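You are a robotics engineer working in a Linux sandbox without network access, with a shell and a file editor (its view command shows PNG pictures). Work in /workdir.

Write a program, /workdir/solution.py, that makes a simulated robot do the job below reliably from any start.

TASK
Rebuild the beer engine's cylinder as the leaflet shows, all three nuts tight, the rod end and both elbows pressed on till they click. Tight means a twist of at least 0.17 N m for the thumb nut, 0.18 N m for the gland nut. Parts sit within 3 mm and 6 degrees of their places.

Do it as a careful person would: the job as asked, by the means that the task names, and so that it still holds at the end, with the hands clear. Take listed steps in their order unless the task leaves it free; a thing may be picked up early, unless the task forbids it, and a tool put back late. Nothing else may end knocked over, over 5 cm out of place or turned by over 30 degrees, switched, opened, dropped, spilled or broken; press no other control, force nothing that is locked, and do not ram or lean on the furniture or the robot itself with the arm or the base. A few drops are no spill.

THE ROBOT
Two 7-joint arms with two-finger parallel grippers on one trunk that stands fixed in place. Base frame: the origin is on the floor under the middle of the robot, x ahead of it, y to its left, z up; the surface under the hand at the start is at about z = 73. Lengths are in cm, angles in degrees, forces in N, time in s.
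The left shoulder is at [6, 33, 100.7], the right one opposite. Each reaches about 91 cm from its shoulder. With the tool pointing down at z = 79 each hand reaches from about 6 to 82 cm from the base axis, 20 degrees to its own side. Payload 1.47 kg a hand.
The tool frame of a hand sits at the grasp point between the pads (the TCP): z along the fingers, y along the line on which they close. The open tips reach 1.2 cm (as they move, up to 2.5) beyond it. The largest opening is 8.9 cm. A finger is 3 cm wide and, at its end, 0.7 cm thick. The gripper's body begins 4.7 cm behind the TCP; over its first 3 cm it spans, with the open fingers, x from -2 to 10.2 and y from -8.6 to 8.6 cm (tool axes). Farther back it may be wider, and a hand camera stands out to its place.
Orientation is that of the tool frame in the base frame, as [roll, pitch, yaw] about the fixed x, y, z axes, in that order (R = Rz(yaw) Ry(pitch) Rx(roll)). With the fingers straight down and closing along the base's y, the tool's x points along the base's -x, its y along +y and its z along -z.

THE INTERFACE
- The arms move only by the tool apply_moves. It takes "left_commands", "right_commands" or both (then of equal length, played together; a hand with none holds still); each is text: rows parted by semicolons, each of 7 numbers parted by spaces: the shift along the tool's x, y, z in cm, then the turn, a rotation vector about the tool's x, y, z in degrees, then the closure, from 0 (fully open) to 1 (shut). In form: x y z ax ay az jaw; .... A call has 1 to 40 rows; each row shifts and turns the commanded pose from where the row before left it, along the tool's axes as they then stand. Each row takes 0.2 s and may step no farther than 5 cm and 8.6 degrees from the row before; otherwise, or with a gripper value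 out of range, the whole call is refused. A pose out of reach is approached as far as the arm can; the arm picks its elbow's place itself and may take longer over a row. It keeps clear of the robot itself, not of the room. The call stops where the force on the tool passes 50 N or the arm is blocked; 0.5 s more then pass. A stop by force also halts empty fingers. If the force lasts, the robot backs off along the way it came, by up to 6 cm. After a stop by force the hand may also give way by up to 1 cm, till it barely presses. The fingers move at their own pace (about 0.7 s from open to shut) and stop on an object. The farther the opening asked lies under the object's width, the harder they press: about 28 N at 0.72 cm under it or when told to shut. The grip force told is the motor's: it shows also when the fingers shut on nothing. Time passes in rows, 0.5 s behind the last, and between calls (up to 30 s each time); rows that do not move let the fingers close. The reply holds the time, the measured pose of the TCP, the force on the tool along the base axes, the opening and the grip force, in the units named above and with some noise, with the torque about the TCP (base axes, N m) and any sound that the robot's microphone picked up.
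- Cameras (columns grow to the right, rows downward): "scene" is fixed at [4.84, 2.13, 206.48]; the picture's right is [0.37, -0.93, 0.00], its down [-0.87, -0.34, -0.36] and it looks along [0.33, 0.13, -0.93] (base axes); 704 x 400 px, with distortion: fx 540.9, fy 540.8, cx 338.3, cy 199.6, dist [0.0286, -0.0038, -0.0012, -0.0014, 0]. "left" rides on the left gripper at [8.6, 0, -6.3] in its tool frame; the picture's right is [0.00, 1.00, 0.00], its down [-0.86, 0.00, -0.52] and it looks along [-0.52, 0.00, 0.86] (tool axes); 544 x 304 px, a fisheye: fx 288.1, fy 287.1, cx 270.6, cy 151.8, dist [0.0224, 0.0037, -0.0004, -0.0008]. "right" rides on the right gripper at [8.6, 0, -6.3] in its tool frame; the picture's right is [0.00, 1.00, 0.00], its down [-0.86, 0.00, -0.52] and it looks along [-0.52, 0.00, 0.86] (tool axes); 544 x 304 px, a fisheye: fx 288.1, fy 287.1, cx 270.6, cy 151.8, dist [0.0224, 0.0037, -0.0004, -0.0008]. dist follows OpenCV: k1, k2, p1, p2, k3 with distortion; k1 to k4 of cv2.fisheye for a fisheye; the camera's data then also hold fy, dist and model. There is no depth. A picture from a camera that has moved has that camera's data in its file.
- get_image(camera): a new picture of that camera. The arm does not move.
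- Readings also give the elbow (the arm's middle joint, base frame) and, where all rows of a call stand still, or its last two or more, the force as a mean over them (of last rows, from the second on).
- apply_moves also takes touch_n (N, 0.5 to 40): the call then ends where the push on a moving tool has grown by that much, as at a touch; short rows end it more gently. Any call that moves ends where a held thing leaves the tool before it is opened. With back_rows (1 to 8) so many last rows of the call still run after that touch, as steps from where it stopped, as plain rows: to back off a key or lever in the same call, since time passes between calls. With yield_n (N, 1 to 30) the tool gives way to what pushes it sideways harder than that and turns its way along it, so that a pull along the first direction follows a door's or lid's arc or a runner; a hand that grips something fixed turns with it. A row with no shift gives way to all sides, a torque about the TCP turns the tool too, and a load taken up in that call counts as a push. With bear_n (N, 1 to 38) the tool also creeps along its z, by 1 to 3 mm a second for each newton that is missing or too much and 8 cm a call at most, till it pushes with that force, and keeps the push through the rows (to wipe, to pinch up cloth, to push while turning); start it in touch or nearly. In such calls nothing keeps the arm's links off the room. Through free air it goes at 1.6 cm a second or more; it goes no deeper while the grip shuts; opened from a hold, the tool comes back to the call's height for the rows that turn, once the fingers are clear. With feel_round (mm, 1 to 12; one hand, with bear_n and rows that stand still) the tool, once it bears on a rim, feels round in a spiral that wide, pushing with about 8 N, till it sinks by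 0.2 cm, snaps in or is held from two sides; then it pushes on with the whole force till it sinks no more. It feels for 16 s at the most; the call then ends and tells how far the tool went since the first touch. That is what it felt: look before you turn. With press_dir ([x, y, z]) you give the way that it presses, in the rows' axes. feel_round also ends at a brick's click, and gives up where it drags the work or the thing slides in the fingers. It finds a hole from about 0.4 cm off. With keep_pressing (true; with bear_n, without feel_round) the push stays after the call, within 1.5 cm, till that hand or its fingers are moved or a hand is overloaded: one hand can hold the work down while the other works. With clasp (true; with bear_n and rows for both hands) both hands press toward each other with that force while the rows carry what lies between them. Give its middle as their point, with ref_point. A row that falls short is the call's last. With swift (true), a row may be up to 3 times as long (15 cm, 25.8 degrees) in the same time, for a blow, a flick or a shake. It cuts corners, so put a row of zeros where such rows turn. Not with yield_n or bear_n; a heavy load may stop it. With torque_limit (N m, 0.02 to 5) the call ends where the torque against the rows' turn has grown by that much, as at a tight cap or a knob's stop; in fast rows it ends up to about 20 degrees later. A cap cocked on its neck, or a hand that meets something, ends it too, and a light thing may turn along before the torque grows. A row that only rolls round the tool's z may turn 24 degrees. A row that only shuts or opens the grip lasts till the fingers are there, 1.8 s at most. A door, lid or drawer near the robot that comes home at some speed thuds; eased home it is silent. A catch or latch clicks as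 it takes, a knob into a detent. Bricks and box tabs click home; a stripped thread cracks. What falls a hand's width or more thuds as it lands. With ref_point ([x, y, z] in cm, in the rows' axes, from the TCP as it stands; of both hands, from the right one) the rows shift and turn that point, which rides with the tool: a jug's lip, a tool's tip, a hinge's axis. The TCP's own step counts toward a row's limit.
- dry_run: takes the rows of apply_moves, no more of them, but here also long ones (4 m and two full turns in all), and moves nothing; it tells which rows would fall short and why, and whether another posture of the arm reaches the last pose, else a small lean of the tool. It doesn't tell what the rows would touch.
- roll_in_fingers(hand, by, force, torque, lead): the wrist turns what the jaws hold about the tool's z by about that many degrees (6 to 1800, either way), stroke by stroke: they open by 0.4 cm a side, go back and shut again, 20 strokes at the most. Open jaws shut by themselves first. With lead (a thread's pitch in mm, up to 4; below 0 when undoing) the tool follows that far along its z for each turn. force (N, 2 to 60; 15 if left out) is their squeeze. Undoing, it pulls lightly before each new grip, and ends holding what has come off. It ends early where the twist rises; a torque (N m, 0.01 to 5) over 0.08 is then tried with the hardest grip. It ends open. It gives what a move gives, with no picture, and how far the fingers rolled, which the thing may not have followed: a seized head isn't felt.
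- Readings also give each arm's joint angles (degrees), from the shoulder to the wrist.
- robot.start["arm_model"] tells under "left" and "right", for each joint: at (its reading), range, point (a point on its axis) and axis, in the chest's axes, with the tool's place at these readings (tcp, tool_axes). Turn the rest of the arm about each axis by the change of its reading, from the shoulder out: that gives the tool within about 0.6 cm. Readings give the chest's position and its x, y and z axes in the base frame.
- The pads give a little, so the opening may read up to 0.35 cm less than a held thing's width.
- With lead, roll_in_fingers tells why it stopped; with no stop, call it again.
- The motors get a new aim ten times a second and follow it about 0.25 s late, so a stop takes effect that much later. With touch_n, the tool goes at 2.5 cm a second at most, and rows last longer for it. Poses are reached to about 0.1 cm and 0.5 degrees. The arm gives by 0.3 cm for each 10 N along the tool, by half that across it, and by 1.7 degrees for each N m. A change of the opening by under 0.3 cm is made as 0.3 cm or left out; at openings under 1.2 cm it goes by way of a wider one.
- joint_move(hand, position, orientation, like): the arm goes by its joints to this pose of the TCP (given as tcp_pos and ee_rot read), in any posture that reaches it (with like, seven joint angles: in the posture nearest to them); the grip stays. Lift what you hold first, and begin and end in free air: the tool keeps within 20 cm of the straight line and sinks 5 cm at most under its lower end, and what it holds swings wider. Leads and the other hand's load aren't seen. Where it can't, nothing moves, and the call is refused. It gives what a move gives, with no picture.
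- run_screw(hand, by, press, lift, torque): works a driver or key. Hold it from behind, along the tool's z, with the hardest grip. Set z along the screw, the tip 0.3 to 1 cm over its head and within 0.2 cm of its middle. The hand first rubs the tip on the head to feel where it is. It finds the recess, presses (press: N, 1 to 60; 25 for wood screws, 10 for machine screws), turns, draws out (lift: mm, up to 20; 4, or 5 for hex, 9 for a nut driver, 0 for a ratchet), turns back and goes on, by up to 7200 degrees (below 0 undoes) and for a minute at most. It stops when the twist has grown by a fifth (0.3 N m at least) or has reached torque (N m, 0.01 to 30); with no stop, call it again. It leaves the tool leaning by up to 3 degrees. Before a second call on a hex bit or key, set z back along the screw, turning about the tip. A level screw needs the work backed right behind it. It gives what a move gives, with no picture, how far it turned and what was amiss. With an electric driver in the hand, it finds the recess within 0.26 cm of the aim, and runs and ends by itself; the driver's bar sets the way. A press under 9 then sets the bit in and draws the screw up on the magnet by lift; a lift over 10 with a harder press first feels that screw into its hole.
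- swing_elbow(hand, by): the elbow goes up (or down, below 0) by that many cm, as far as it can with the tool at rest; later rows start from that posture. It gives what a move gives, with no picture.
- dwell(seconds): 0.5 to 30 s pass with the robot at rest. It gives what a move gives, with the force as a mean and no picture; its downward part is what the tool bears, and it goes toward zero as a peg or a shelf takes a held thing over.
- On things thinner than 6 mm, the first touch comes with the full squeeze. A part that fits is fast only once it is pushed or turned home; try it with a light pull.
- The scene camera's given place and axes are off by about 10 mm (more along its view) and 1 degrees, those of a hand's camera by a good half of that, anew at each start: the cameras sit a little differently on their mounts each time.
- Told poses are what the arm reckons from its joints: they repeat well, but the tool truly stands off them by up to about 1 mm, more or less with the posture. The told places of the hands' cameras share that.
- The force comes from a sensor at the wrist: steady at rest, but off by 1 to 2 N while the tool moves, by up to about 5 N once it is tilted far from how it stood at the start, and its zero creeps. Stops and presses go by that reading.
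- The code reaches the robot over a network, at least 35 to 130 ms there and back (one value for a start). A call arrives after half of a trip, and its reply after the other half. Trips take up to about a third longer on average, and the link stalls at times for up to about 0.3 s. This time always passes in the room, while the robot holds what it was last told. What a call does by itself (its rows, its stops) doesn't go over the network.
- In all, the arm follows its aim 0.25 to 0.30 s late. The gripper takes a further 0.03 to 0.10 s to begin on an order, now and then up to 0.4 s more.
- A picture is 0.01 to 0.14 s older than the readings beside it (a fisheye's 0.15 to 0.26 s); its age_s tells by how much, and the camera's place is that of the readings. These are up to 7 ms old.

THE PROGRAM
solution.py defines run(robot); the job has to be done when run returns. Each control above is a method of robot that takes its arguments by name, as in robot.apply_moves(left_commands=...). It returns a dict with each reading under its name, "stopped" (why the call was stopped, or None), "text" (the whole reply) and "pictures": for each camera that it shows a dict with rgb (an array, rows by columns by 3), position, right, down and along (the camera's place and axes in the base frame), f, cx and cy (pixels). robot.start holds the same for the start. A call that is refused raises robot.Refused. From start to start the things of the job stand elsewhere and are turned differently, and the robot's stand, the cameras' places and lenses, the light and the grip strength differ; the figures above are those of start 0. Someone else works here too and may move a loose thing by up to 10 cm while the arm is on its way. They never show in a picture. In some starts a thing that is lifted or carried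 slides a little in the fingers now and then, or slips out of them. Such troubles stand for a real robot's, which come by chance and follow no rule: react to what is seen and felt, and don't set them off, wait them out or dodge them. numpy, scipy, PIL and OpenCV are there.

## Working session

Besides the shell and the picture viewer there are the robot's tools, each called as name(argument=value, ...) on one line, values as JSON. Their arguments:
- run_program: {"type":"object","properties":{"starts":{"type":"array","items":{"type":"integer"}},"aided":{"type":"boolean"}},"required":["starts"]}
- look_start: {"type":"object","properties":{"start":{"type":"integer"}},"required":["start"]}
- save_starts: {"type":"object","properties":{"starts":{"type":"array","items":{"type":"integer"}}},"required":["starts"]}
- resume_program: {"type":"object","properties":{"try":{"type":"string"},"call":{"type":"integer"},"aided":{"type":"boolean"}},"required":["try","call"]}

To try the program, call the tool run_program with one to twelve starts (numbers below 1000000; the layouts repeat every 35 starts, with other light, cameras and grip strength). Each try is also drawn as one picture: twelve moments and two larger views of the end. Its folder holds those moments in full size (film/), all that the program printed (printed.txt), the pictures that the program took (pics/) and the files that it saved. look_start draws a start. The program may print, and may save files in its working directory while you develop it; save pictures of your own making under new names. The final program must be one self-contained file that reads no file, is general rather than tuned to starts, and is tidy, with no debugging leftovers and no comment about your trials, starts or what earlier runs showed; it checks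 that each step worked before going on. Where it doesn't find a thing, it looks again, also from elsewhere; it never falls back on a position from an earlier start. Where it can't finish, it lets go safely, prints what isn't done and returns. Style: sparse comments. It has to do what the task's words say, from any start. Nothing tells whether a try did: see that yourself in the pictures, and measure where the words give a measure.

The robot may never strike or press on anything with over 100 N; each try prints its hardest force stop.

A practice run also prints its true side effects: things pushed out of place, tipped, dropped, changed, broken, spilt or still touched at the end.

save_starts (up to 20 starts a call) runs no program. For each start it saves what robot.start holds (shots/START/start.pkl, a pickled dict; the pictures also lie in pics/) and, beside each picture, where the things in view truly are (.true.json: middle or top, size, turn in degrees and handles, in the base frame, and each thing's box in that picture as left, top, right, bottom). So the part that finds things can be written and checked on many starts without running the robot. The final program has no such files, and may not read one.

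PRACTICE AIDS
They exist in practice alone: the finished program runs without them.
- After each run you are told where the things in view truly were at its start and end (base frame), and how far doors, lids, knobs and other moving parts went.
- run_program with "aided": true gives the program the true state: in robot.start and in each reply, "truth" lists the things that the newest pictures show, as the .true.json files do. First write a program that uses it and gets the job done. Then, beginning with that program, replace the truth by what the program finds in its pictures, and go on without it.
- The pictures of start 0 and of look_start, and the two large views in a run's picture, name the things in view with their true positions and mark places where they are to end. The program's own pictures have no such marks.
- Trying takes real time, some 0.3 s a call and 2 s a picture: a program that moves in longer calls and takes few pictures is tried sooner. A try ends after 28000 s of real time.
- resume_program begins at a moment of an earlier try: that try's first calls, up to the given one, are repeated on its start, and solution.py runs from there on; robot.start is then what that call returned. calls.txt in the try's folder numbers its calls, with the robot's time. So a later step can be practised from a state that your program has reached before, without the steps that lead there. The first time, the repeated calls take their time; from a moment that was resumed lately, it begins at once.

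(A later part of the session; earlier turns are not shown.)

```bash
cd /workdir && cat src/j_handle.py
```

```text
# ---------------------------------------------------------------- taking and seating parts

ROD_TIP = [Lathe([(17.5, 0.5), (20.82, 0.5), (PISTON_TALL, 0.33)], rims=[(20.82, 0.5)])]
HARDEST = 40.0


class Handler(Planner):
    def screens(self, part, near=None):
        """The things that may hide some of the part."""
        place = part.centre if near is None else near[:3, 3]
        return [(t.solids, t.pose) for t in self.things if t is not part and t.pose is not None and t.name != "barrel"
                and t is not self.leaflet and norm((t.centre - place)[:2]) < 12]

    def refit(self, part, shots):
        """Corrects a loose part's pose from near; False if it is not there."""
        pose = part.variants(part.pose)[0]
        guesses = [(pose, (0.4, 0.1, 4, 6), 0)]
        for rest in rests(part, 360) + rests(part, 360, True):
            up, sunk = pose[:3, :3] @ rest[2, :3], BENCH + carry(rest, part.middle)[2] - part.centre[2]
            if between(up, UP) < 14 and abs(sunk) < 0.3:
                level = frame(part.centre + sunk * UP, swing(up, UP)) @ frame(-part.centre) @ pose
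                guesses.append((level, (0.4, 0.03, 0.2 if abs(pose[2, 2]) > 0.9 else 1, 5), 0.07))
        if self.standing(part):
            guesses = [(self.spout_way(shots, part, pose), (0.1, 0.03, 1.5, 8), 0)]
        fits = [judged_fit(shots, part, T, spread, reaches=(9, 7, 5, 4, 3, 2, 2, 1.5), screens=self.screens(part))
                for T, spread, _ in guesses]
        fit = fits[np.argmax([f.merit + bonus for f, (_, _, bonus) in zip(fits, guesses)])]
        if fit.count < 15 or fit.merit < part.faint:
            return False
        part.pose = fit.pose
        return True

    def standing(self, part):
        return part.name.endswith("elbow") and part.pose[2, 2] > 0.9

    def spout_way(self, shots, part, pose, widest=180):
        """The pose of a standing elbow, turned so that its spout covers the most of its colour."""
        yaws = np.arange(-widest, widest + 1, 2)
        spout = np.array([(-x, y, 2.5) for x in (1.2, 1.5, 1.8, 2.1) for y in (-0.35, -0.18, 0, 0.18, 0.35)])
        P = np.array([carry(pose @ spin(z=yaw), spout) for yaw in yaws])
        score = -abs(yaws) / 900
        for s in shots:
            uv, eye = s.pixel(P), carry(inv(pose), s.place()[:3, 3])
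            free = s.sees(uv) & ~hidden(part.solids[:1], carry(inv(pose), P).reshape(-1, 3), eye).reshape(P.shape[:2])
            colour = sample(tint(tones(s), LOOKS[part.name][0]).astype(np.float32), uv)
            score = score + np.where(free, colour, 0.4).mean(1) / len(shots)
        return pose @ spin(z=yaws[score.argmax()])

    def close_on(self, hand, part, grip, take):
        """Goes from the hovering pose to take and closes; False if the part is not between the fingers."""
        hand.go(take @ shift(z=-CLOSE))
        near = take @ shift(z=-0.6)
        reply = hand.follow(glide(hand.aim, near, step=0.4) + glide(near, take, step=0.15), still=1, touch_n=4)
        if not reply["stopped"] or hand.off(take)[0] < 0.25:
            hand.jaws(grip.width - SQUEEZES.get(part.name, 0.9))
            if max(-0.6, 0.2 - grip.width) < hand.opening - grip.width < 0.3 and hand.reading("grasp_force") > 1:
                hand.way = grip
                hand.held, hand.grip, hand.clasp = part, inv(hand.pose) @ take @ inv(grip.pose), hand.opening
                hand.grip[1, 3] = inv(grip.pose)[1, 3]
                part.pose = None
                return True
            hand.jaws(grip.gap)
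        hand.go(take @ shift(z=-HOVER))
        return False

    def grasp(self, part, move):
        """Looks at the part from near, closes on it and lifts it a little; False if that came to nothing."""
        hand, grip = move.hand, move.grip
        hand.other.park()
        hand.jaws(grip.gap)
        hand.travel(move.take @ shift(z=-HOVER))
        take, shots = move.take, []
        for distance in (HOVER, CLOSE):
            if shots:
                hand.go(take @ shift(z=-distance), still=2)
            shots.append(hand.shoot())
            there = self.refit(part, shots[-1:]) and (len(shots) == 1 or self.refit(part, shots))
            take = min((T @ grip.pose for T in part.variants(part.pose, 1)), key=lambda T: abs(T - move.take)[:3, :3].sum())
            if not there or norm(take[:3, 3] - move.take[:3, 3]) > 0.9 or between(take[:3, 1], move.take[:3, 1]) > 10:
                hand.go(move.take @ shift(z=-HOVER))
                if not there:
                    self.seek([part])
                return False
        if not self.close_on(hand, part, grip, take):
            return False
        hand.slide(3 * UP, still=1)
        hand.check_hold()
        return True

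    def look_at_hold(self, hand, shot):
        """Corrects how the part sits in the fingers: it can slide and turn in the plane of the pads."""
        part, pads = hand.held, (tip_reach(hand.opening) - 0.7) * UP
        if part.name.endswith("elbow") and hand.clasp < 2.2:
            hand.grip = inv(shot.tool) @ self.spout_way([shot], part, shot.tool @ hand.grip, 30)

        def held(x):
            return frame(pads + x[:3], turn((x[5], x[3], 0))) @ frame(-pads) @ hand.grip @ spin(z=x[4])

        view = inv(shot.place()) @ shot.tool
        sight = Sight(shot, part.solids, lambda x: view @ held(x), self.screens(part, shot.tool), part.name == "barrel")
        if part.name == "barrel":
            sight.image = glassy(shot)

        def fitted(start, play, reaches):
            fit = Fit([sight], start, (play, 0.02, play, 18 * play, 4 * (not part.round), 3 * play * start.any()), reaches)
            fit.merit = fit.share * math.sqrt(0.1 + colour_match([shot], part, shot.tool @ held(fit.x)))
            return fit

        kept, slid = fitted(np.zeros(6), 0.03, (4, 3, 2, 2, 1.5)), fitted(np.zeros(6), 0.3, (10, 8, 6, 4, 3, 2, 2, 1.5))
        best, long = slid if slid.share > kept.share + 0.12 else kept, part.name == "piston"
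        if (kept if long else best).share < 0.5:
            down = unit(shot.tool[2, :3] * (-1, 0, -1))
            starts = [np.r_[far * down, angle, 0, 0] for far in np.arange(0, 3.1, 0.6) for angle in range(-24, 25, 3 if long else 12)]
            fits = [fitted(x, 0.3, (8, 6, 4, 3, 2, 2, 1.5)) for x in starts
                    if finger_depth(part.balls(held(x))[:, :3], hand.opening - 1).min() < 0.05]
            least = max(1.25 * (kept if long else best).merit + 0.08, best.merit + 0.02)
            best = max([f for f in fits if f.count > 0.6 * best.count and f.merit > least], key=lambda f: f.merit, default=best)
        hand.grip = held(best.x)

    def look_at_seat(self, hand, shot, host):
        """The bottom end's frame as this hand now finds it, shifted to suit the thing that takes the part."""
        held = [(hand.held.solids, shot.tool @ hand.grip)] if hand.held and hand.held.name != "barrel" else []
        base, reaches = hand.base, (4, 3, 2, 2, 1.5)
        fit = level_fit([shot], BOTTOM_END, base, (0.1, 0.1, 0.04, 0.2), reaches, screens=held + self.screens(self.base))
        if fit.count > 60 and fit.share > 0.35:
            base = fit.pose
        hosts = [p for p in self.parts if p.name == "top end" and not p.loose and p is not host]
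        for host in hosts * bool(shot.tool[2, 3] > BENCH + 16 and apart(shot.tool, base) < 14) + [host] * bool(host):
            solids = ROD_TIP if host.name == "piston" else host.solids
            fit = level_fit([shot], solids, base @ inv(self.base.pose) @ host.pose, (0.1, 0.1, 0.02, 0.3 * (not host.round)),
                            reaches, screens=held + self.screens(host))
            if fit.count > 20 and fit.share > 0.35:
                base = fit.pose @ inv(host.pose) @ self.base.pose
        return base

    def lower(self, hand, goal, seat):
        """Lowers the part, slowly where it can catch, until it touches; gives the height left."""
        z, poses = hand.aim[2, 3] - goal[2, 3], []
        while z > seat.release - 0.12:
            z -= 0.1 if any(-0.15 < z - edge < 0.65 for edge in (*seat.catches, seat.release)) else 0.4
            poses.append(above(goal, z))
        hand.follow(poses, still=2, touch_n=3)
        hand.check_hold()
        return hand.pose[2, 3] - goal[2, 3]

    def feel(self, hand, force=9):
        """Feels round for the hole on whose rim the part stands."""
        down = hand.pose[:3, :3].T @ -UP
        hand.play([hand.row()] * 2, bear_n=force, feel_round=3, press_dir=[round(float(v), 4) for v in down])
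        hand.check_hold()

    def press(self, hand, home, limit=HARDEST, click=False):
        """Pushes straight down, giving way sideways, until the tool bears at the height home or it has clicked."""
        clicks = self.clicks
        for _ in range(50):
            push, left = hand.push, hand.pose[2, 3] - home
            if self.clicks > clicks or push[2] > limit or left < -0.35 or left < 0.1 and push[2] > 14 and not click:
                break
            step = min(np.clip(left, 0.2, 0.5), 0.025 * (limit + 4 - push[2]))
            if hand.slide((0.008 * push[0], 0.008 * push[1], -step), still=2)["stopped"]:
                break
        left = hand.pose[2, 3] - home
        hand.relax()
        return self.clicks > clicks or left < (0.05 if click else 0.2)

    def bring(self, move):
        """Carries the held part over its seat, aims it and lowers it past all catches; gives the tool's seated pose."""
        hand, seat = move.hand, move.seat
        for attempt in range(3):
            over = above(hand.base @ move.end @ inv(hand.grip), seat.rise + 1)
            if attempt:
                hand.slide((over[2, 3] - hand.aim[2, 3]) * UP, still=2)
            else:
                hand.travel(over)
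            hand.check_hold()
            shot = hand.shoot()
            self.look_at_hold(hand, shot)
            end = self.look_at_seat(hand, shot, seat.host) @ move.end
            over = above(end @ inv(hand.grip), seat.rise + 1)
            if np.greater(hand.off(over), (1.2, 5)).any():
                hand.travel(over)
                self.look_at_hold(hand, hand.shoot())
            goal = end @ inv(hand.grip)
            hand.settle(above(goal, seat.rise))
            hand.tare()
            if self.enter(hand, goal, seat):
                return goal
        raise Trouble(f"the {hand.held.name} does not go in")

    def enter(self, hand, goal, seat):
        inside = max(min(seat.catches, default=9) - 0.25, min(seat.release + 0.2, 0.4))
        for _ in range(len(seat.catches) + 1):
            height = self.lower(hand, goal, seat)
            if height < inside:
                return True
            if seat.force and height < min(seat.catches) + 0.2:
                self.press(hand, goal[2, 3] + inside - 0.3, seat.force)
            if hand.pose[2, 3] - goal[2, 3] > max(height - 0.2, inside):
                self.feel(hand, seat.force or 9)
                hand.relax()
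            goal[:2, 3] = hand.pose[:2, 3]
            if hand.pose[2, 3] - goal[2, 3] < inside:
                return True
            if hand.pose[2, 3] - goal[2, 3] > height - 0.15:
                return False
        return False

    def let_go(self, move):
        """Opens the fingers and backs off; the part is taken to be on its seat."""
        hand = move.hand
        hand.held.pose, hand.held = self.base.pose @ move.end, None
        hand.jaws(move.grip.slack)
        hand.slide(hand.pose[:3, 2] * -HOVER, 1, still=2)

    def height_in(self, part, seat):
        """How far above its seat a part stands that is on its way in; infinite for any other."""
        D = inv(self.base.pose @ seat.poses[0]) @ part.pose
        inside = norm(D[:2, 3]) < 0.5 and D[2, 2] > 0.97 and -1 < D[2, 3] < max(seat.catches, default=1)
        return D[2, 3] if inside else math.inf

    def deliver(self, part, seat):
        """Brings the part into its seat, by way of other places if need be; the hand still holds it."""
        part.seat, height = seat, self.height_in(part, seat)
        if height < math.inf:
            move, take = self.retake(part, seat)
            goal = above(take, -height)
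            if height > 0.3 and not self.enter(move.hand, goal, seat):
                raise Trouble(f"the {part.name} does not go in")
            return move, goal
        for _ in range(9):
            move = self.next_move(part, seat)
            if self.grasp(part, move):
                goal = self.bring(move)
                if move.seat is seat:
                    return move, goal
                self.let_go(move)
        raise Trouble(f"the {part.name} could not be taken")

    def look_near(self, hand, part, elsewhere=False):
        """A picture of a fitted part, from another pose if asked or if the present one shows too little of it."""
        P = part.balls()[::1 + len(part.skin) // 60, :3]
        P = P[P[:, 2] > part.centre[2]]
        screens, eye = self.screens(part), carry(hand.pose, CAMERA)

        def shown(T):
            return (1 - screened(screens, P, carry(T, CAMERA)).mean()) * (norm(carry(T, CAMERA) - eye) >= 8 * elsewhere)

        enough = 0.85 if part.name.endswith("elbow") else 0.5
        if shown(hand.pose) < enough:
            yaws = lean_and_yaw(hand.pose)[1] + np.arange(-160, 181, 20)
            views = hand.viewpoints(part.centre, (17, 21, 27), yaws, (-30, -15, 0, 15, 30))
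            views.sort(key=lambda v: v[0][0] / 8 + sum(hand.off(v[1])) / 100 - v[2] - 6 * min(shown(v[1]), enough + 0.1))
            for _, pose, _ in views[:3]:
                if shown(pose) > shown(hand.pose) and hand.plan(pose) is not None:
                    hand.travel(pose)
                    break
        return hand.shoot()

    def misfit(self, hand, part, shots, heights=(0,), play=0.05):
        """How a part near its seat differs from its pose; None if the shots do not show it."""
        pose = self.look_at_seat(hand, shots[-1], None) @ inv(self.base.pose) @ part.pose
        starts = [self.spout_way(shots, part, above(pose, z)) if self.standing(part) else above(pose, z) for z in heights]
        fits = [judged_fit(shots, part, T, (play, 0.4, 3, 8), reaches=(8, 6, 4, 3, 2, 2, 1.5), screens=self.screens(part))
                for T in starts]
        fit = max(fits, key=lambda f: f.merit * min(f.count, 40) - 0.3 * abs(f.pose[2, 3] - pose[2, 3]))
        return inv(pose) @ fit.pose if fit.merit > part.faint and fit.count > 15 else None

    def locate(self, hand, part):
        """Looks from two sides for a part all along the way into its seat; gives how it differs from its pose."""
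        hand.other.park()
        shots = [self.look_near(hand, part, True) for _ in range(2)]
        off = self.misfit(hand, part, shots, np.arange(0, part.seat.rise + 0.5, 0.6), 0.3)
        part.lost = off is None
        if part.lost:
            raise Trouble(f"the {part.name} is not on its seat")
        return off

    def check(self, hand, part, play=0.25):
        """Looks whether the part sits as its pose says; gives how it differs from that."""
        def good(off):
            return off is not None and abs(off[2, 3]) < play and norm(off[:2, 3]) < 0.3 and between(off[:3, 2], UP) < 5 + 8 * play

        off = self.misfit(hand, part, [self.look_near(hand, part)])
        if not good(off):
            off = self.locate(hand, part)
        if not good(off):
            part.pose = part.pose @ off
            raise Trouble(f"the {part.name} does not sit right")
        return off

    def tamp(self, part, opening, top, click=False):
        """Presses a part home with the finger tips, which stand that far apart; top is the height of its upper face."""
        best = None
        pose = inv(self.base.pose) @ part.pose
        for hand in self.workers:
            for pitch in (0, 15, -15, 30, -34, 40, 50, 66):
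                for yaw in (0,) if part.round else range(0, 360, 30):
                    grip = Grip(opening, top * UP, yaw, pitch, (-1.4 * np.sign(pitch), 0), abs(pitch) / 45, 0)
                    score, tool = self.takes(hand, part, grip, [hand.base @ pose])
                    if score[0] - grip.cost > (BARRED / 2 if best is None else best[0]):
                        best = score[0] - grip.cost, hand, tool[0]
        if best is None:
            raise Trouble(f"no way to press the {part.name}")
        _, hand, tool = best
        hand.other.park()
        hand.jaws(opening)
        hand.travel(above(tool, 1.8) @ shift(z=-HOVER))
        tool = self.look_at_seat(hand, hand.shoot(), None) @ inv(hand.base) @ tool
        hand.go(above(tool, 1.8), 1)
        hand.tare()
        hand.go(tool, 0.15, still=2, touch_n=3)
        home = self.press(hand, tool[2, 3], click=click)
        hand.go(above(tool, 1.8))
        hand.go(above(tool, 1.8) @ shift(z=-HOVER), still=2)
        return hand, home

    def retake(self, part, seat):
        """Takes hold of a part that sits on its seat; gives the move and the tool's pose."""
        move = self.choose(part, seat)
        if move is None:
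            raise Trouble(f"no grip for the {part.name}")
        pose = inv(self.base.pose) @ part.pose
        hand, place = move.hand, (above(move.end, pose[2, 3] - move.end[2, 3]) if part.round else pose) @ move.grip.pose
        hand.other.park()
        hand.jaws(move.grip.gap)
        hand.travel(hand.base @ place @ shift(z=-HOVER))
        take = self.look_at_seat(hand, hand.shoot(), None) @ place
        hand.tare()
        if not self.close_on(hand, part, move.grip, take):
            part.lost = True
            raise Trouble(f"the {part.name} is not on its seat")
        return move, take

    def set_down(self, hand):
        """Puts what the hand holds on a free place."""
        part, best = hand.held, None
        poses = [spot @ T for spot in self.free_spots(part) for T in rests(part, 30)]
        seats = [Seat(poses)] if poses else []
        for seat in seats + ([self.holes(part)] if part.name.endswith("elbow") else []):
            score, end = self.seats(hand, part, hand.way, seat)
            if score > (BARRED / 2 if best is None else best.score):
                best = Move(score, hand, hand.way, None, seat, end)
        if best is None:
            raise Trouble(f"no place to put the {part.name} down")
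        self.bring(best)
        self.let_go(best)

    def draw_off(self, hand):
        """Lifts what the hand holds straight up until it is clear of the cylinder; False if it does not come along."""
        hand.play([hand.row()] * 3)
        pose = hand.pose @ hand.grip
        balls = np.vstack([t.balls() for t in self.things if t.pose is not None and not t.loose and t is not self.leaflet])
        under = balls[cdist(balls[:, :2], pose[None, :2, 3])[:, 0] < np.hypot(*hand.held.skin[:, :2].T).max()]
        rise = max([BENCH + 1, *under[:, 2]]) + 1.5 - hand.held.balls(pose)[:, 2].min()
        if hand.holds() and rise > 0 and hand.slide(rise * UP, still=2, touch_n=25)["stopped"]:
            hand.relax()
            return False
        return hand.holds()

    def empty(self, hand):
        """Sets down what the hand holds, or notes that it has gone."""
        if hand.held and self.draw_off(hand):
            self.set_down(hand)
        if hand.held:
            part, hand.held = hand.held, None
            part.pose, part.lost = frame((*(hand.pose @ hand.grip)[:2, 3], BENCH)), True
            hand.jaws(max(hand.way.gap, hand.opening))
            hand.slide(hand.pose[:3, 2] * -3, 1, still=2, touch_n=10)

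    def recover(self):
        """Empties the hands after a mishap, and looks for what is lost."""
        for hand in self.hands:
            self.empty(hand)
        for part in (p for p in self.parts if p.lost and p.seat and p.pose is not None):
            seated = self.base.pose @ part.seat.poses[0]
            if apart(part.pose, seated) < 6:
                part.pose = seated
                with suppress(Trouble):
                    part.pose = seated @ self.locate(min(self.workers, key=lambda h: apart(h.pose, seated)), part)
        self.seek([p for p in self.parts if p.lost])
```

```bash
cd /workdir && cat src/k_nuts.py src/l_job.py src/z_run.py; cat dev/m2.py; cat dev/build.sh; cat dev/v.py
```

```text
# ---------------------------------------------------------------- turning nuts

TIGHT = 0.28


class Winder:
    """Turns the nut that a hand holds clockwise, in strokes about the nut's upright axis."""

    def __init__(self, move, goal, lead):
        self.hand, self.grip, self.span, self.lead = move.hand, move.grip, max(move.seat.rolls), lead
        self.axis = frame((goal @ self.hand.grip)[:3, 3])
        self.start = inv(self.axis) @ above(goal, self.hand.aim[2, 3] - goal[2, 3])
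        self.roll = self.turned = 0.0

    def pose(self, roll, turned):
        return self.axis @ shift(z=-min(self.lead * turned / 360, 0.6)) @ spin(z=-roll) @ self.start

    def twist(self):
        arm = self.hand.pose[:3, 3] - self.axis[:3, 3]
        return self.hand.reading("moment")[2] - self.hand.idle_twist + np.cross(arm / 100, self.hand.push)[2]

    def go_back(self, roll):
        hand, slack = self.hand, self.grip.width + 0.7
        rolls = np.linspace(self.roll, roll, 2 + int(abs(self.roll - roll) / 22))[1:]
        back = hand.rows([self.pose(roll, self.turned) for roll in rolls], hand.aim, slack)
        hand.play([hand.row(opening=slack)] + back + [hand.row(opening=slack), hand.row()], swift=True)
        hand.check_hold()
        self.roll = roll

    def advance(self, by, **how):
        steps = np.linspace(0, by, 2 + int(by / 7.8))[1:]
        reply = self.hand.follow([self.pose(self.roll + a, self.turned + a) for a in steps], **how)
        gone = by + wrap(heading(self.pose(self.roll + by, 0)[:3, 1]) - heading(self.hand.pose[:3, 1])) * bool(reply["stopped"])
        self.roll, self.turned = self.roll + gone, self.turned + gone
        self.axis[:2, 3] += 0.008 * self.hand.push[:2] * min(gone / 40, 1)
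        return reply

    def wind(self, most):
        """Turns until the nut is tight (True) or has gone that many degrees in all."""
        wary = 0
        while self.turned < most:
            if self.roll > self.span - 3:
                self.go_back(-self.span)
            if wary:
                self.advance(3, still=2)
                wary -= 1
            elif self.advance(self.span - self.roll, still=1, torque_limit=0.15)["stopped"]:
                wary = 8
            twist = self.twist()
            if twist > TIGHT:
                self.hand.play([self.hand.row()] * 2)
                if self.twist() > TIGHT - 0.05:
                    return True
            wary = max(wary, 5 * (twist > 0.13))
        return False

    def caught(self):
        """Whether the thread holds against a light pull."""
        hand = self.hand
        before = hand.push[2]
        hand.slide(0.25 * UP, still=2)
        holds = hand.push[2] < before - 3
        hand.slide(-0.25 * UP, still=1)
        return holds


# ---------------------------------------------------------------- the job

FLOOR, BARREL_FOOT, UPPER_SEAL, TOP_FOOT = 3.2, 3.27, 14.4, 15.12
BARREL_TOP, TOP_FACE, BOSS, ROD_TOP = 15.05, 16.45, 19.5, 24.2


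def seat_at(z, edges=(), x=0.0, y=0.0, **how):
    """A seat for a part's foot at height z; edges are the heights of its foot at which it can catch."""
    return Seat([shift(x, y, z)], [edge - z for edge in edges], **how)


class Job(Handler):
    def loose(self, name):
        """The part of that name that lies handiest."""
        parts = [p for p in self.parts if p.name == name and p.loose]
        return min(parts, key=lambda p: (p.centre[2] < BENCH + 1.2, norm(p.centre - self.base.centre)))

    def fitted(self, name):
        return next(p for p in self.parts if p.name == name and not p.loose)

    def put(self, part, seat):
        move, goal = self.deliver(part, seat)
        self.press(move.hand, goal[2, 3])
        self.let_go(move)
        self.check(move.hand, part)

    def lay(self, part, seat):
        """Lets a light part go over its seat, unless it lies there already."""
        if self.height_in(part, seat) < 1.2:
            part.pose, part.seat = self.base.pose @ seat.poses[0], seat
            return self.nearest(part.centre)
        move, _ = self.deliver(part, seat)
        self.let_go(move)
        return move.hand

    def clear_the_way(self):
        for part in sorted(self.parts, key=lambda p: -p.centre[2]):
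            for _ in range(3):
                move = self.in_the_way(part) and self.move_aside(part, [(h, g, -g.cost) for g in grips(part) for h in self.workers])
                if not move:
                    break
                if self.grasp(part, move):
                    self.bring(move)
                    self.let_go(move)
                    break

    def seal(self, part, seat):
        self.check(self.lay(part, seat), part, 1.0)
        self.check(self.tamp(part, 5.05, 0.7)[0], part)

    def lower_seal(self, part):
        self.seal(part, seat_at(FLOOR, release=0.25))

    def valve(self, part):
        self.put(part, seat_at(1.8, [FLOOR], force=24))

    def barrel(self, part):
        self.put(part, seat_at(BARREL_FOOT, [FLOOR + 0.7], force=24))

    def piston(self, part):
        move, goal = self.deliver(part, seat_at(FLOOR, [BARREL_TOP]))
        hand = move.hand
        if hand.pose[2, 3] > goal[2, 3] + 0.3:
            self.look_at_hold(hand, hand.shoot())
            if apart(hand.pose @ hand.grip, hand.base) > 0.8:
                raise Trouble("the piston is not in the barrel")
            self.press(hand, (hand.base @ move.end @ inv(hand.grip))[2, 3], 25)
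        self.let_go(move)
        self.check(hand, part, 0.5)

    def flap(self, part):
        self.check(self.lay(part, seat_at(6.0, [ROD_TOP], release=13.0, host=self.fitted("piston"))), part, 0.6)

    def upper_seal(self, part):
        self.seal(part, seat_at(UPPER_SEAL, [BARREL_TOP + 0.75], release=0.4, rise=ROD_TOP + 0.5 - UPPER_SEAL))

    def top_end(self, part):
        move, goal = self.deliver(part, seat_at(TOP_FOOT, [ROD_TOP, TIE_TOP]))
        self.lower(move.hand, goal, move.seat)
        self.press(move.hand, goal[2, 3], 25)
        self.let_go(move)
        self.check(move.hand, part, 0.3)

    def nut_seat(self, y, z):
        return seat_at(z, [TIE_TOP], y=y, rolls=(0, -42, -21, 21, 42), allows=lambda grip: abs(grip.pitch) <= 30)

    def screw_on(self, move, goal, lead, most):
        """Starts a nut on its thread, turns it by so many degrees at most and lets go; True if it came tight."""
        hand, part = move.hand, move.hand.held
        for _ in range(3):
            winder = Winder(move, goal, lead)
            hand.slide(-0.08 * UP)
            winder.wind(400)
            if winder.caught():
                tight = winder.wind(most)
                move.end = shift(z=-0.5) @ move.end
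                self.let_go(move)
                self.check(hand, part, 0.3 if tight else 0.5)
                return tight
            winder.go_back(0)
            self.press(hand, hand.pose[2, 3] - 0.5, 8)
        raise Trouble(f"the {part.name} does not catch its thread")

    def thumb_nut(self, part, y, most):
        self.screw_on(*self.deliver(part, self.nut_seat(y, 17.05)), 0.1, most)

    def first_nut(self, part):
        self.thumb_nut(part, TIE_APART, 1800)

    def second_nut(self, part):
        self.thumb_nut(part, -TIE_APART, 3400)

    def tighten(self, part):
        """Takes a thumb nut on its rod again and turns it tight; gives how far it still went."""
        pose = inv(self.base.pose) @ part.pose
        move, take = self.retake(part, self.nut_seat(pose[1, 3], pose[2, 3]))
        winder = Winder(move, take, 0.03)
        tight = winder.wind(2600)
        self.let_go(move)
        if not tight:
            raise Trouble("a thumb nut does not come tight")
        return winder.turned

    def tighten_both(self):
        nuts = sorted((p for p in self.parts if p.name == "thumb nut"), key=lambda p: -carry(inv(self.base.pose), p.centre)[1])
        for k in range(6):
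            if self.tighten(nuts[k % 2]) < 30:
                return
        raise Trouble("the thumb nuts keep turning")

    def rod_seal(self, part):
        move, goal = self.deliver(part, seat_at(BOSS - 0.4, [ROD_TOP], host=self.fitted("piston"), force=24))
        move.hand.jaws(move.grip.width - 0.9)
        self.press(move.hand, goal[2, 3], 30)
        self.let_go(move)
        self.check(move.hand, part, 0.8)

    def gland_nut(self, part):
        seat = seat_at(18.9, [ROD_TOP - 1.5], host=self.fitted("piston"), rolls=(0, -70, -35, 35, 70), rise=5.9)
        move, goal = self.deliver(part, seat)
        self.press(move.hand, goal[2, 3], 25)
        if not self.screw_on(move, goal, 0.15, 3000):
            raise Trouble("the gland nut does not come tight")

    def click_home(self, part, top):
        for _ in range(2):
            hand, home = self.tamp(part, 0, top, click=True)
            if home:
                return hand
        raise Trouble(f"the {part.name} does not click")

    def aim_spout(self, hand, part, seat, within):
        """Turns a seated elbow until its spout points the right way."""
        for _ in range(4):
            yaw = heading(self.check(hand, part, 0.9)[:3, 0])
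            if abs(yaw) < within:
                return
            part.pose = part.pose @ spin(z=yaw)
            move, take = self.retake(part, seat)
            hand, axis = move.hand, frame((take @ move.hand.grip)[:3, 3])
            hand.follow([axis @ spin(z=-a) @ inv(axis) @ hand.aim for a in np.linspace(0, yaw, 2 + int(abs(yaw) / 3))[1:]],
                        still=2, torque_limit=0.4)
            self.let_go(move)
        raise Trouble(f"the {part.name} points the wrong way")

    def elbow_seat(self, x, face, host=None):
        return seat_at(face - STEM + 0.05, [face], x=x, host=host, force=6, allows=lambda grip: grip.low(np.eye(4)) > STEM + 0.1)

    def elbow(self, part, x, face, host=None):
        seat = self.elbow_seat(x, face, host)
        move, goal = self.deliver(part, seat)
        self.press(move.hand, goal[2, 3], 4)
        self.let_go(move)
        self.aim_spout(move.hand, part, seat, 6 if self.clicks else 2.2)
        if not self.clicks:
            self.check(self.click_home(part, 3.29), part)

    def outlet_elbow(self, part):
        self.elbow(part, OUTLET_X, TOP_FACE, self.fitted("top end"))

    def inlet_elbow(self, part):
        self.elbow(part, INLET_X, SEAT)

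    def rod_end(self, part):
        move, goal = self.deliver(part, seat_at(ROD_TOP - 1.2, [ROD_TOP], host=self.fitted("piston"), force=24))
        if not self.clicks:
            self.press(move.hand, goal[2, 3], 28, click=True)
        self.let_go(move)
        self.check(move.hand, part, 0.3 if self.clicks else 1.2)
        if not self.clicks:
            self.check(self.click_home(part, 3.6), part)

    def steps(self):
        return [(None, self.survey), (None, self.clear_the_way),
                ("barrel seal", self.lower_seal), ("inlet valve", self.valve), ("barrel", self.barrel),
                ("piston", self.piston), ("piston flap", self.flap), ("barrel seal", self.upper_seal),
                ("top end", self.top_end), ("thumb nut", self.first_nut), ("thumb nut", self.second_nut),
                (None, self.tighten_both), ("rod seal", self.rod_seal), ("gland nut", self.gland_nut),
                ("inlet elbow", self.inlet_elbow), ("outlet elbow", self.outlet_elbow), ("rod end", self.rod_end)]

    def do(self, name, step):
        """Does a step, and again after a mishap; False if it cannot be done."""
        parts, self.clicks = [self.loose(name)] if name else [], 0
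        for _ in range(6):
            try:
                self.recover()
                step(*parts)
            except (Trouble, self.robot.Refused) as trouble:
                print(f"{step.__name__}: {trouble}")
            else:
                for part in parts:
                    part.loose = False
                return True
        return False

    def withdraw(self):
        """Leaves the hands empty and clear of the work."""
        for hand in self.hands:
            with suppress(Trouble, self.robot.Refused):
                self.empty(hand)
            if hand.held:
                hand.slide((BENCH - hand.pose[2, 3]) * UP, touch_n=3)
                hand.held = None
                hand.jaws(hand.way.gap)
                hand.slide(hand.pose[:3, 2] * -HOVER, 1)
        for hand in self.hands:
            with suppress(Trouble, self.robot.Refused):
                hand.park()


def run(robot):
    job = Job(robot)
    steps = job.steps()
    while steps and job.do(*steps[0]):
        steps.pop(0)
    job.withdraw()
    print("Not done: " + ", ".join(step.__name__ for _, step in steps) if steps else "The cylinder is rebuilt.")


def run(robot):
    cell = Job(robot)
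    cell.done = 0
    if STATE:
        load_state(cell, STATE)
    for name, step in cell.steps()[cell.done:STOP]:
        note("#", step.__name__)
        if not cell.do(name, step):
            print("NOT DONE", step.__name__)
            break
        cell.done += 1
        save_state(cell, "%02d" % cell.done)
    else:
        print("all done")
    cell.withdraw()
#!/bin/bash
# build.sh [final | state.pkl]; env: MAIN, STOP, DROP
cd /workdir
if [ "$1" = final ]; then cat src/[a-z]_*.py > solution.py; else
  cat src/[a-y]_*.py ${MAIN:-dev/m2.py} dev/logger.py > solution.py
  echo "STOP = ${STOP:-None}; DROP = ${DROP:-None}" >> solution.py
  python3 -c "
import sys,zlib,base64,pickle
f='$1'
print('STATE =',repr(base64.b64encode(zlib.compress(open(f,'rb').read())).decode() if f else None))
if f: print('resume at call',pickle.load(open(f,'rb'))['n'],file=sys.stderr)" >> solution.py
fi
python3 -m py_compile solution.py && wc -l solution.py
import sys; sys.path.insert(0,'/workdir/dev')
from dv import *
exec(sys.argv[1])
```

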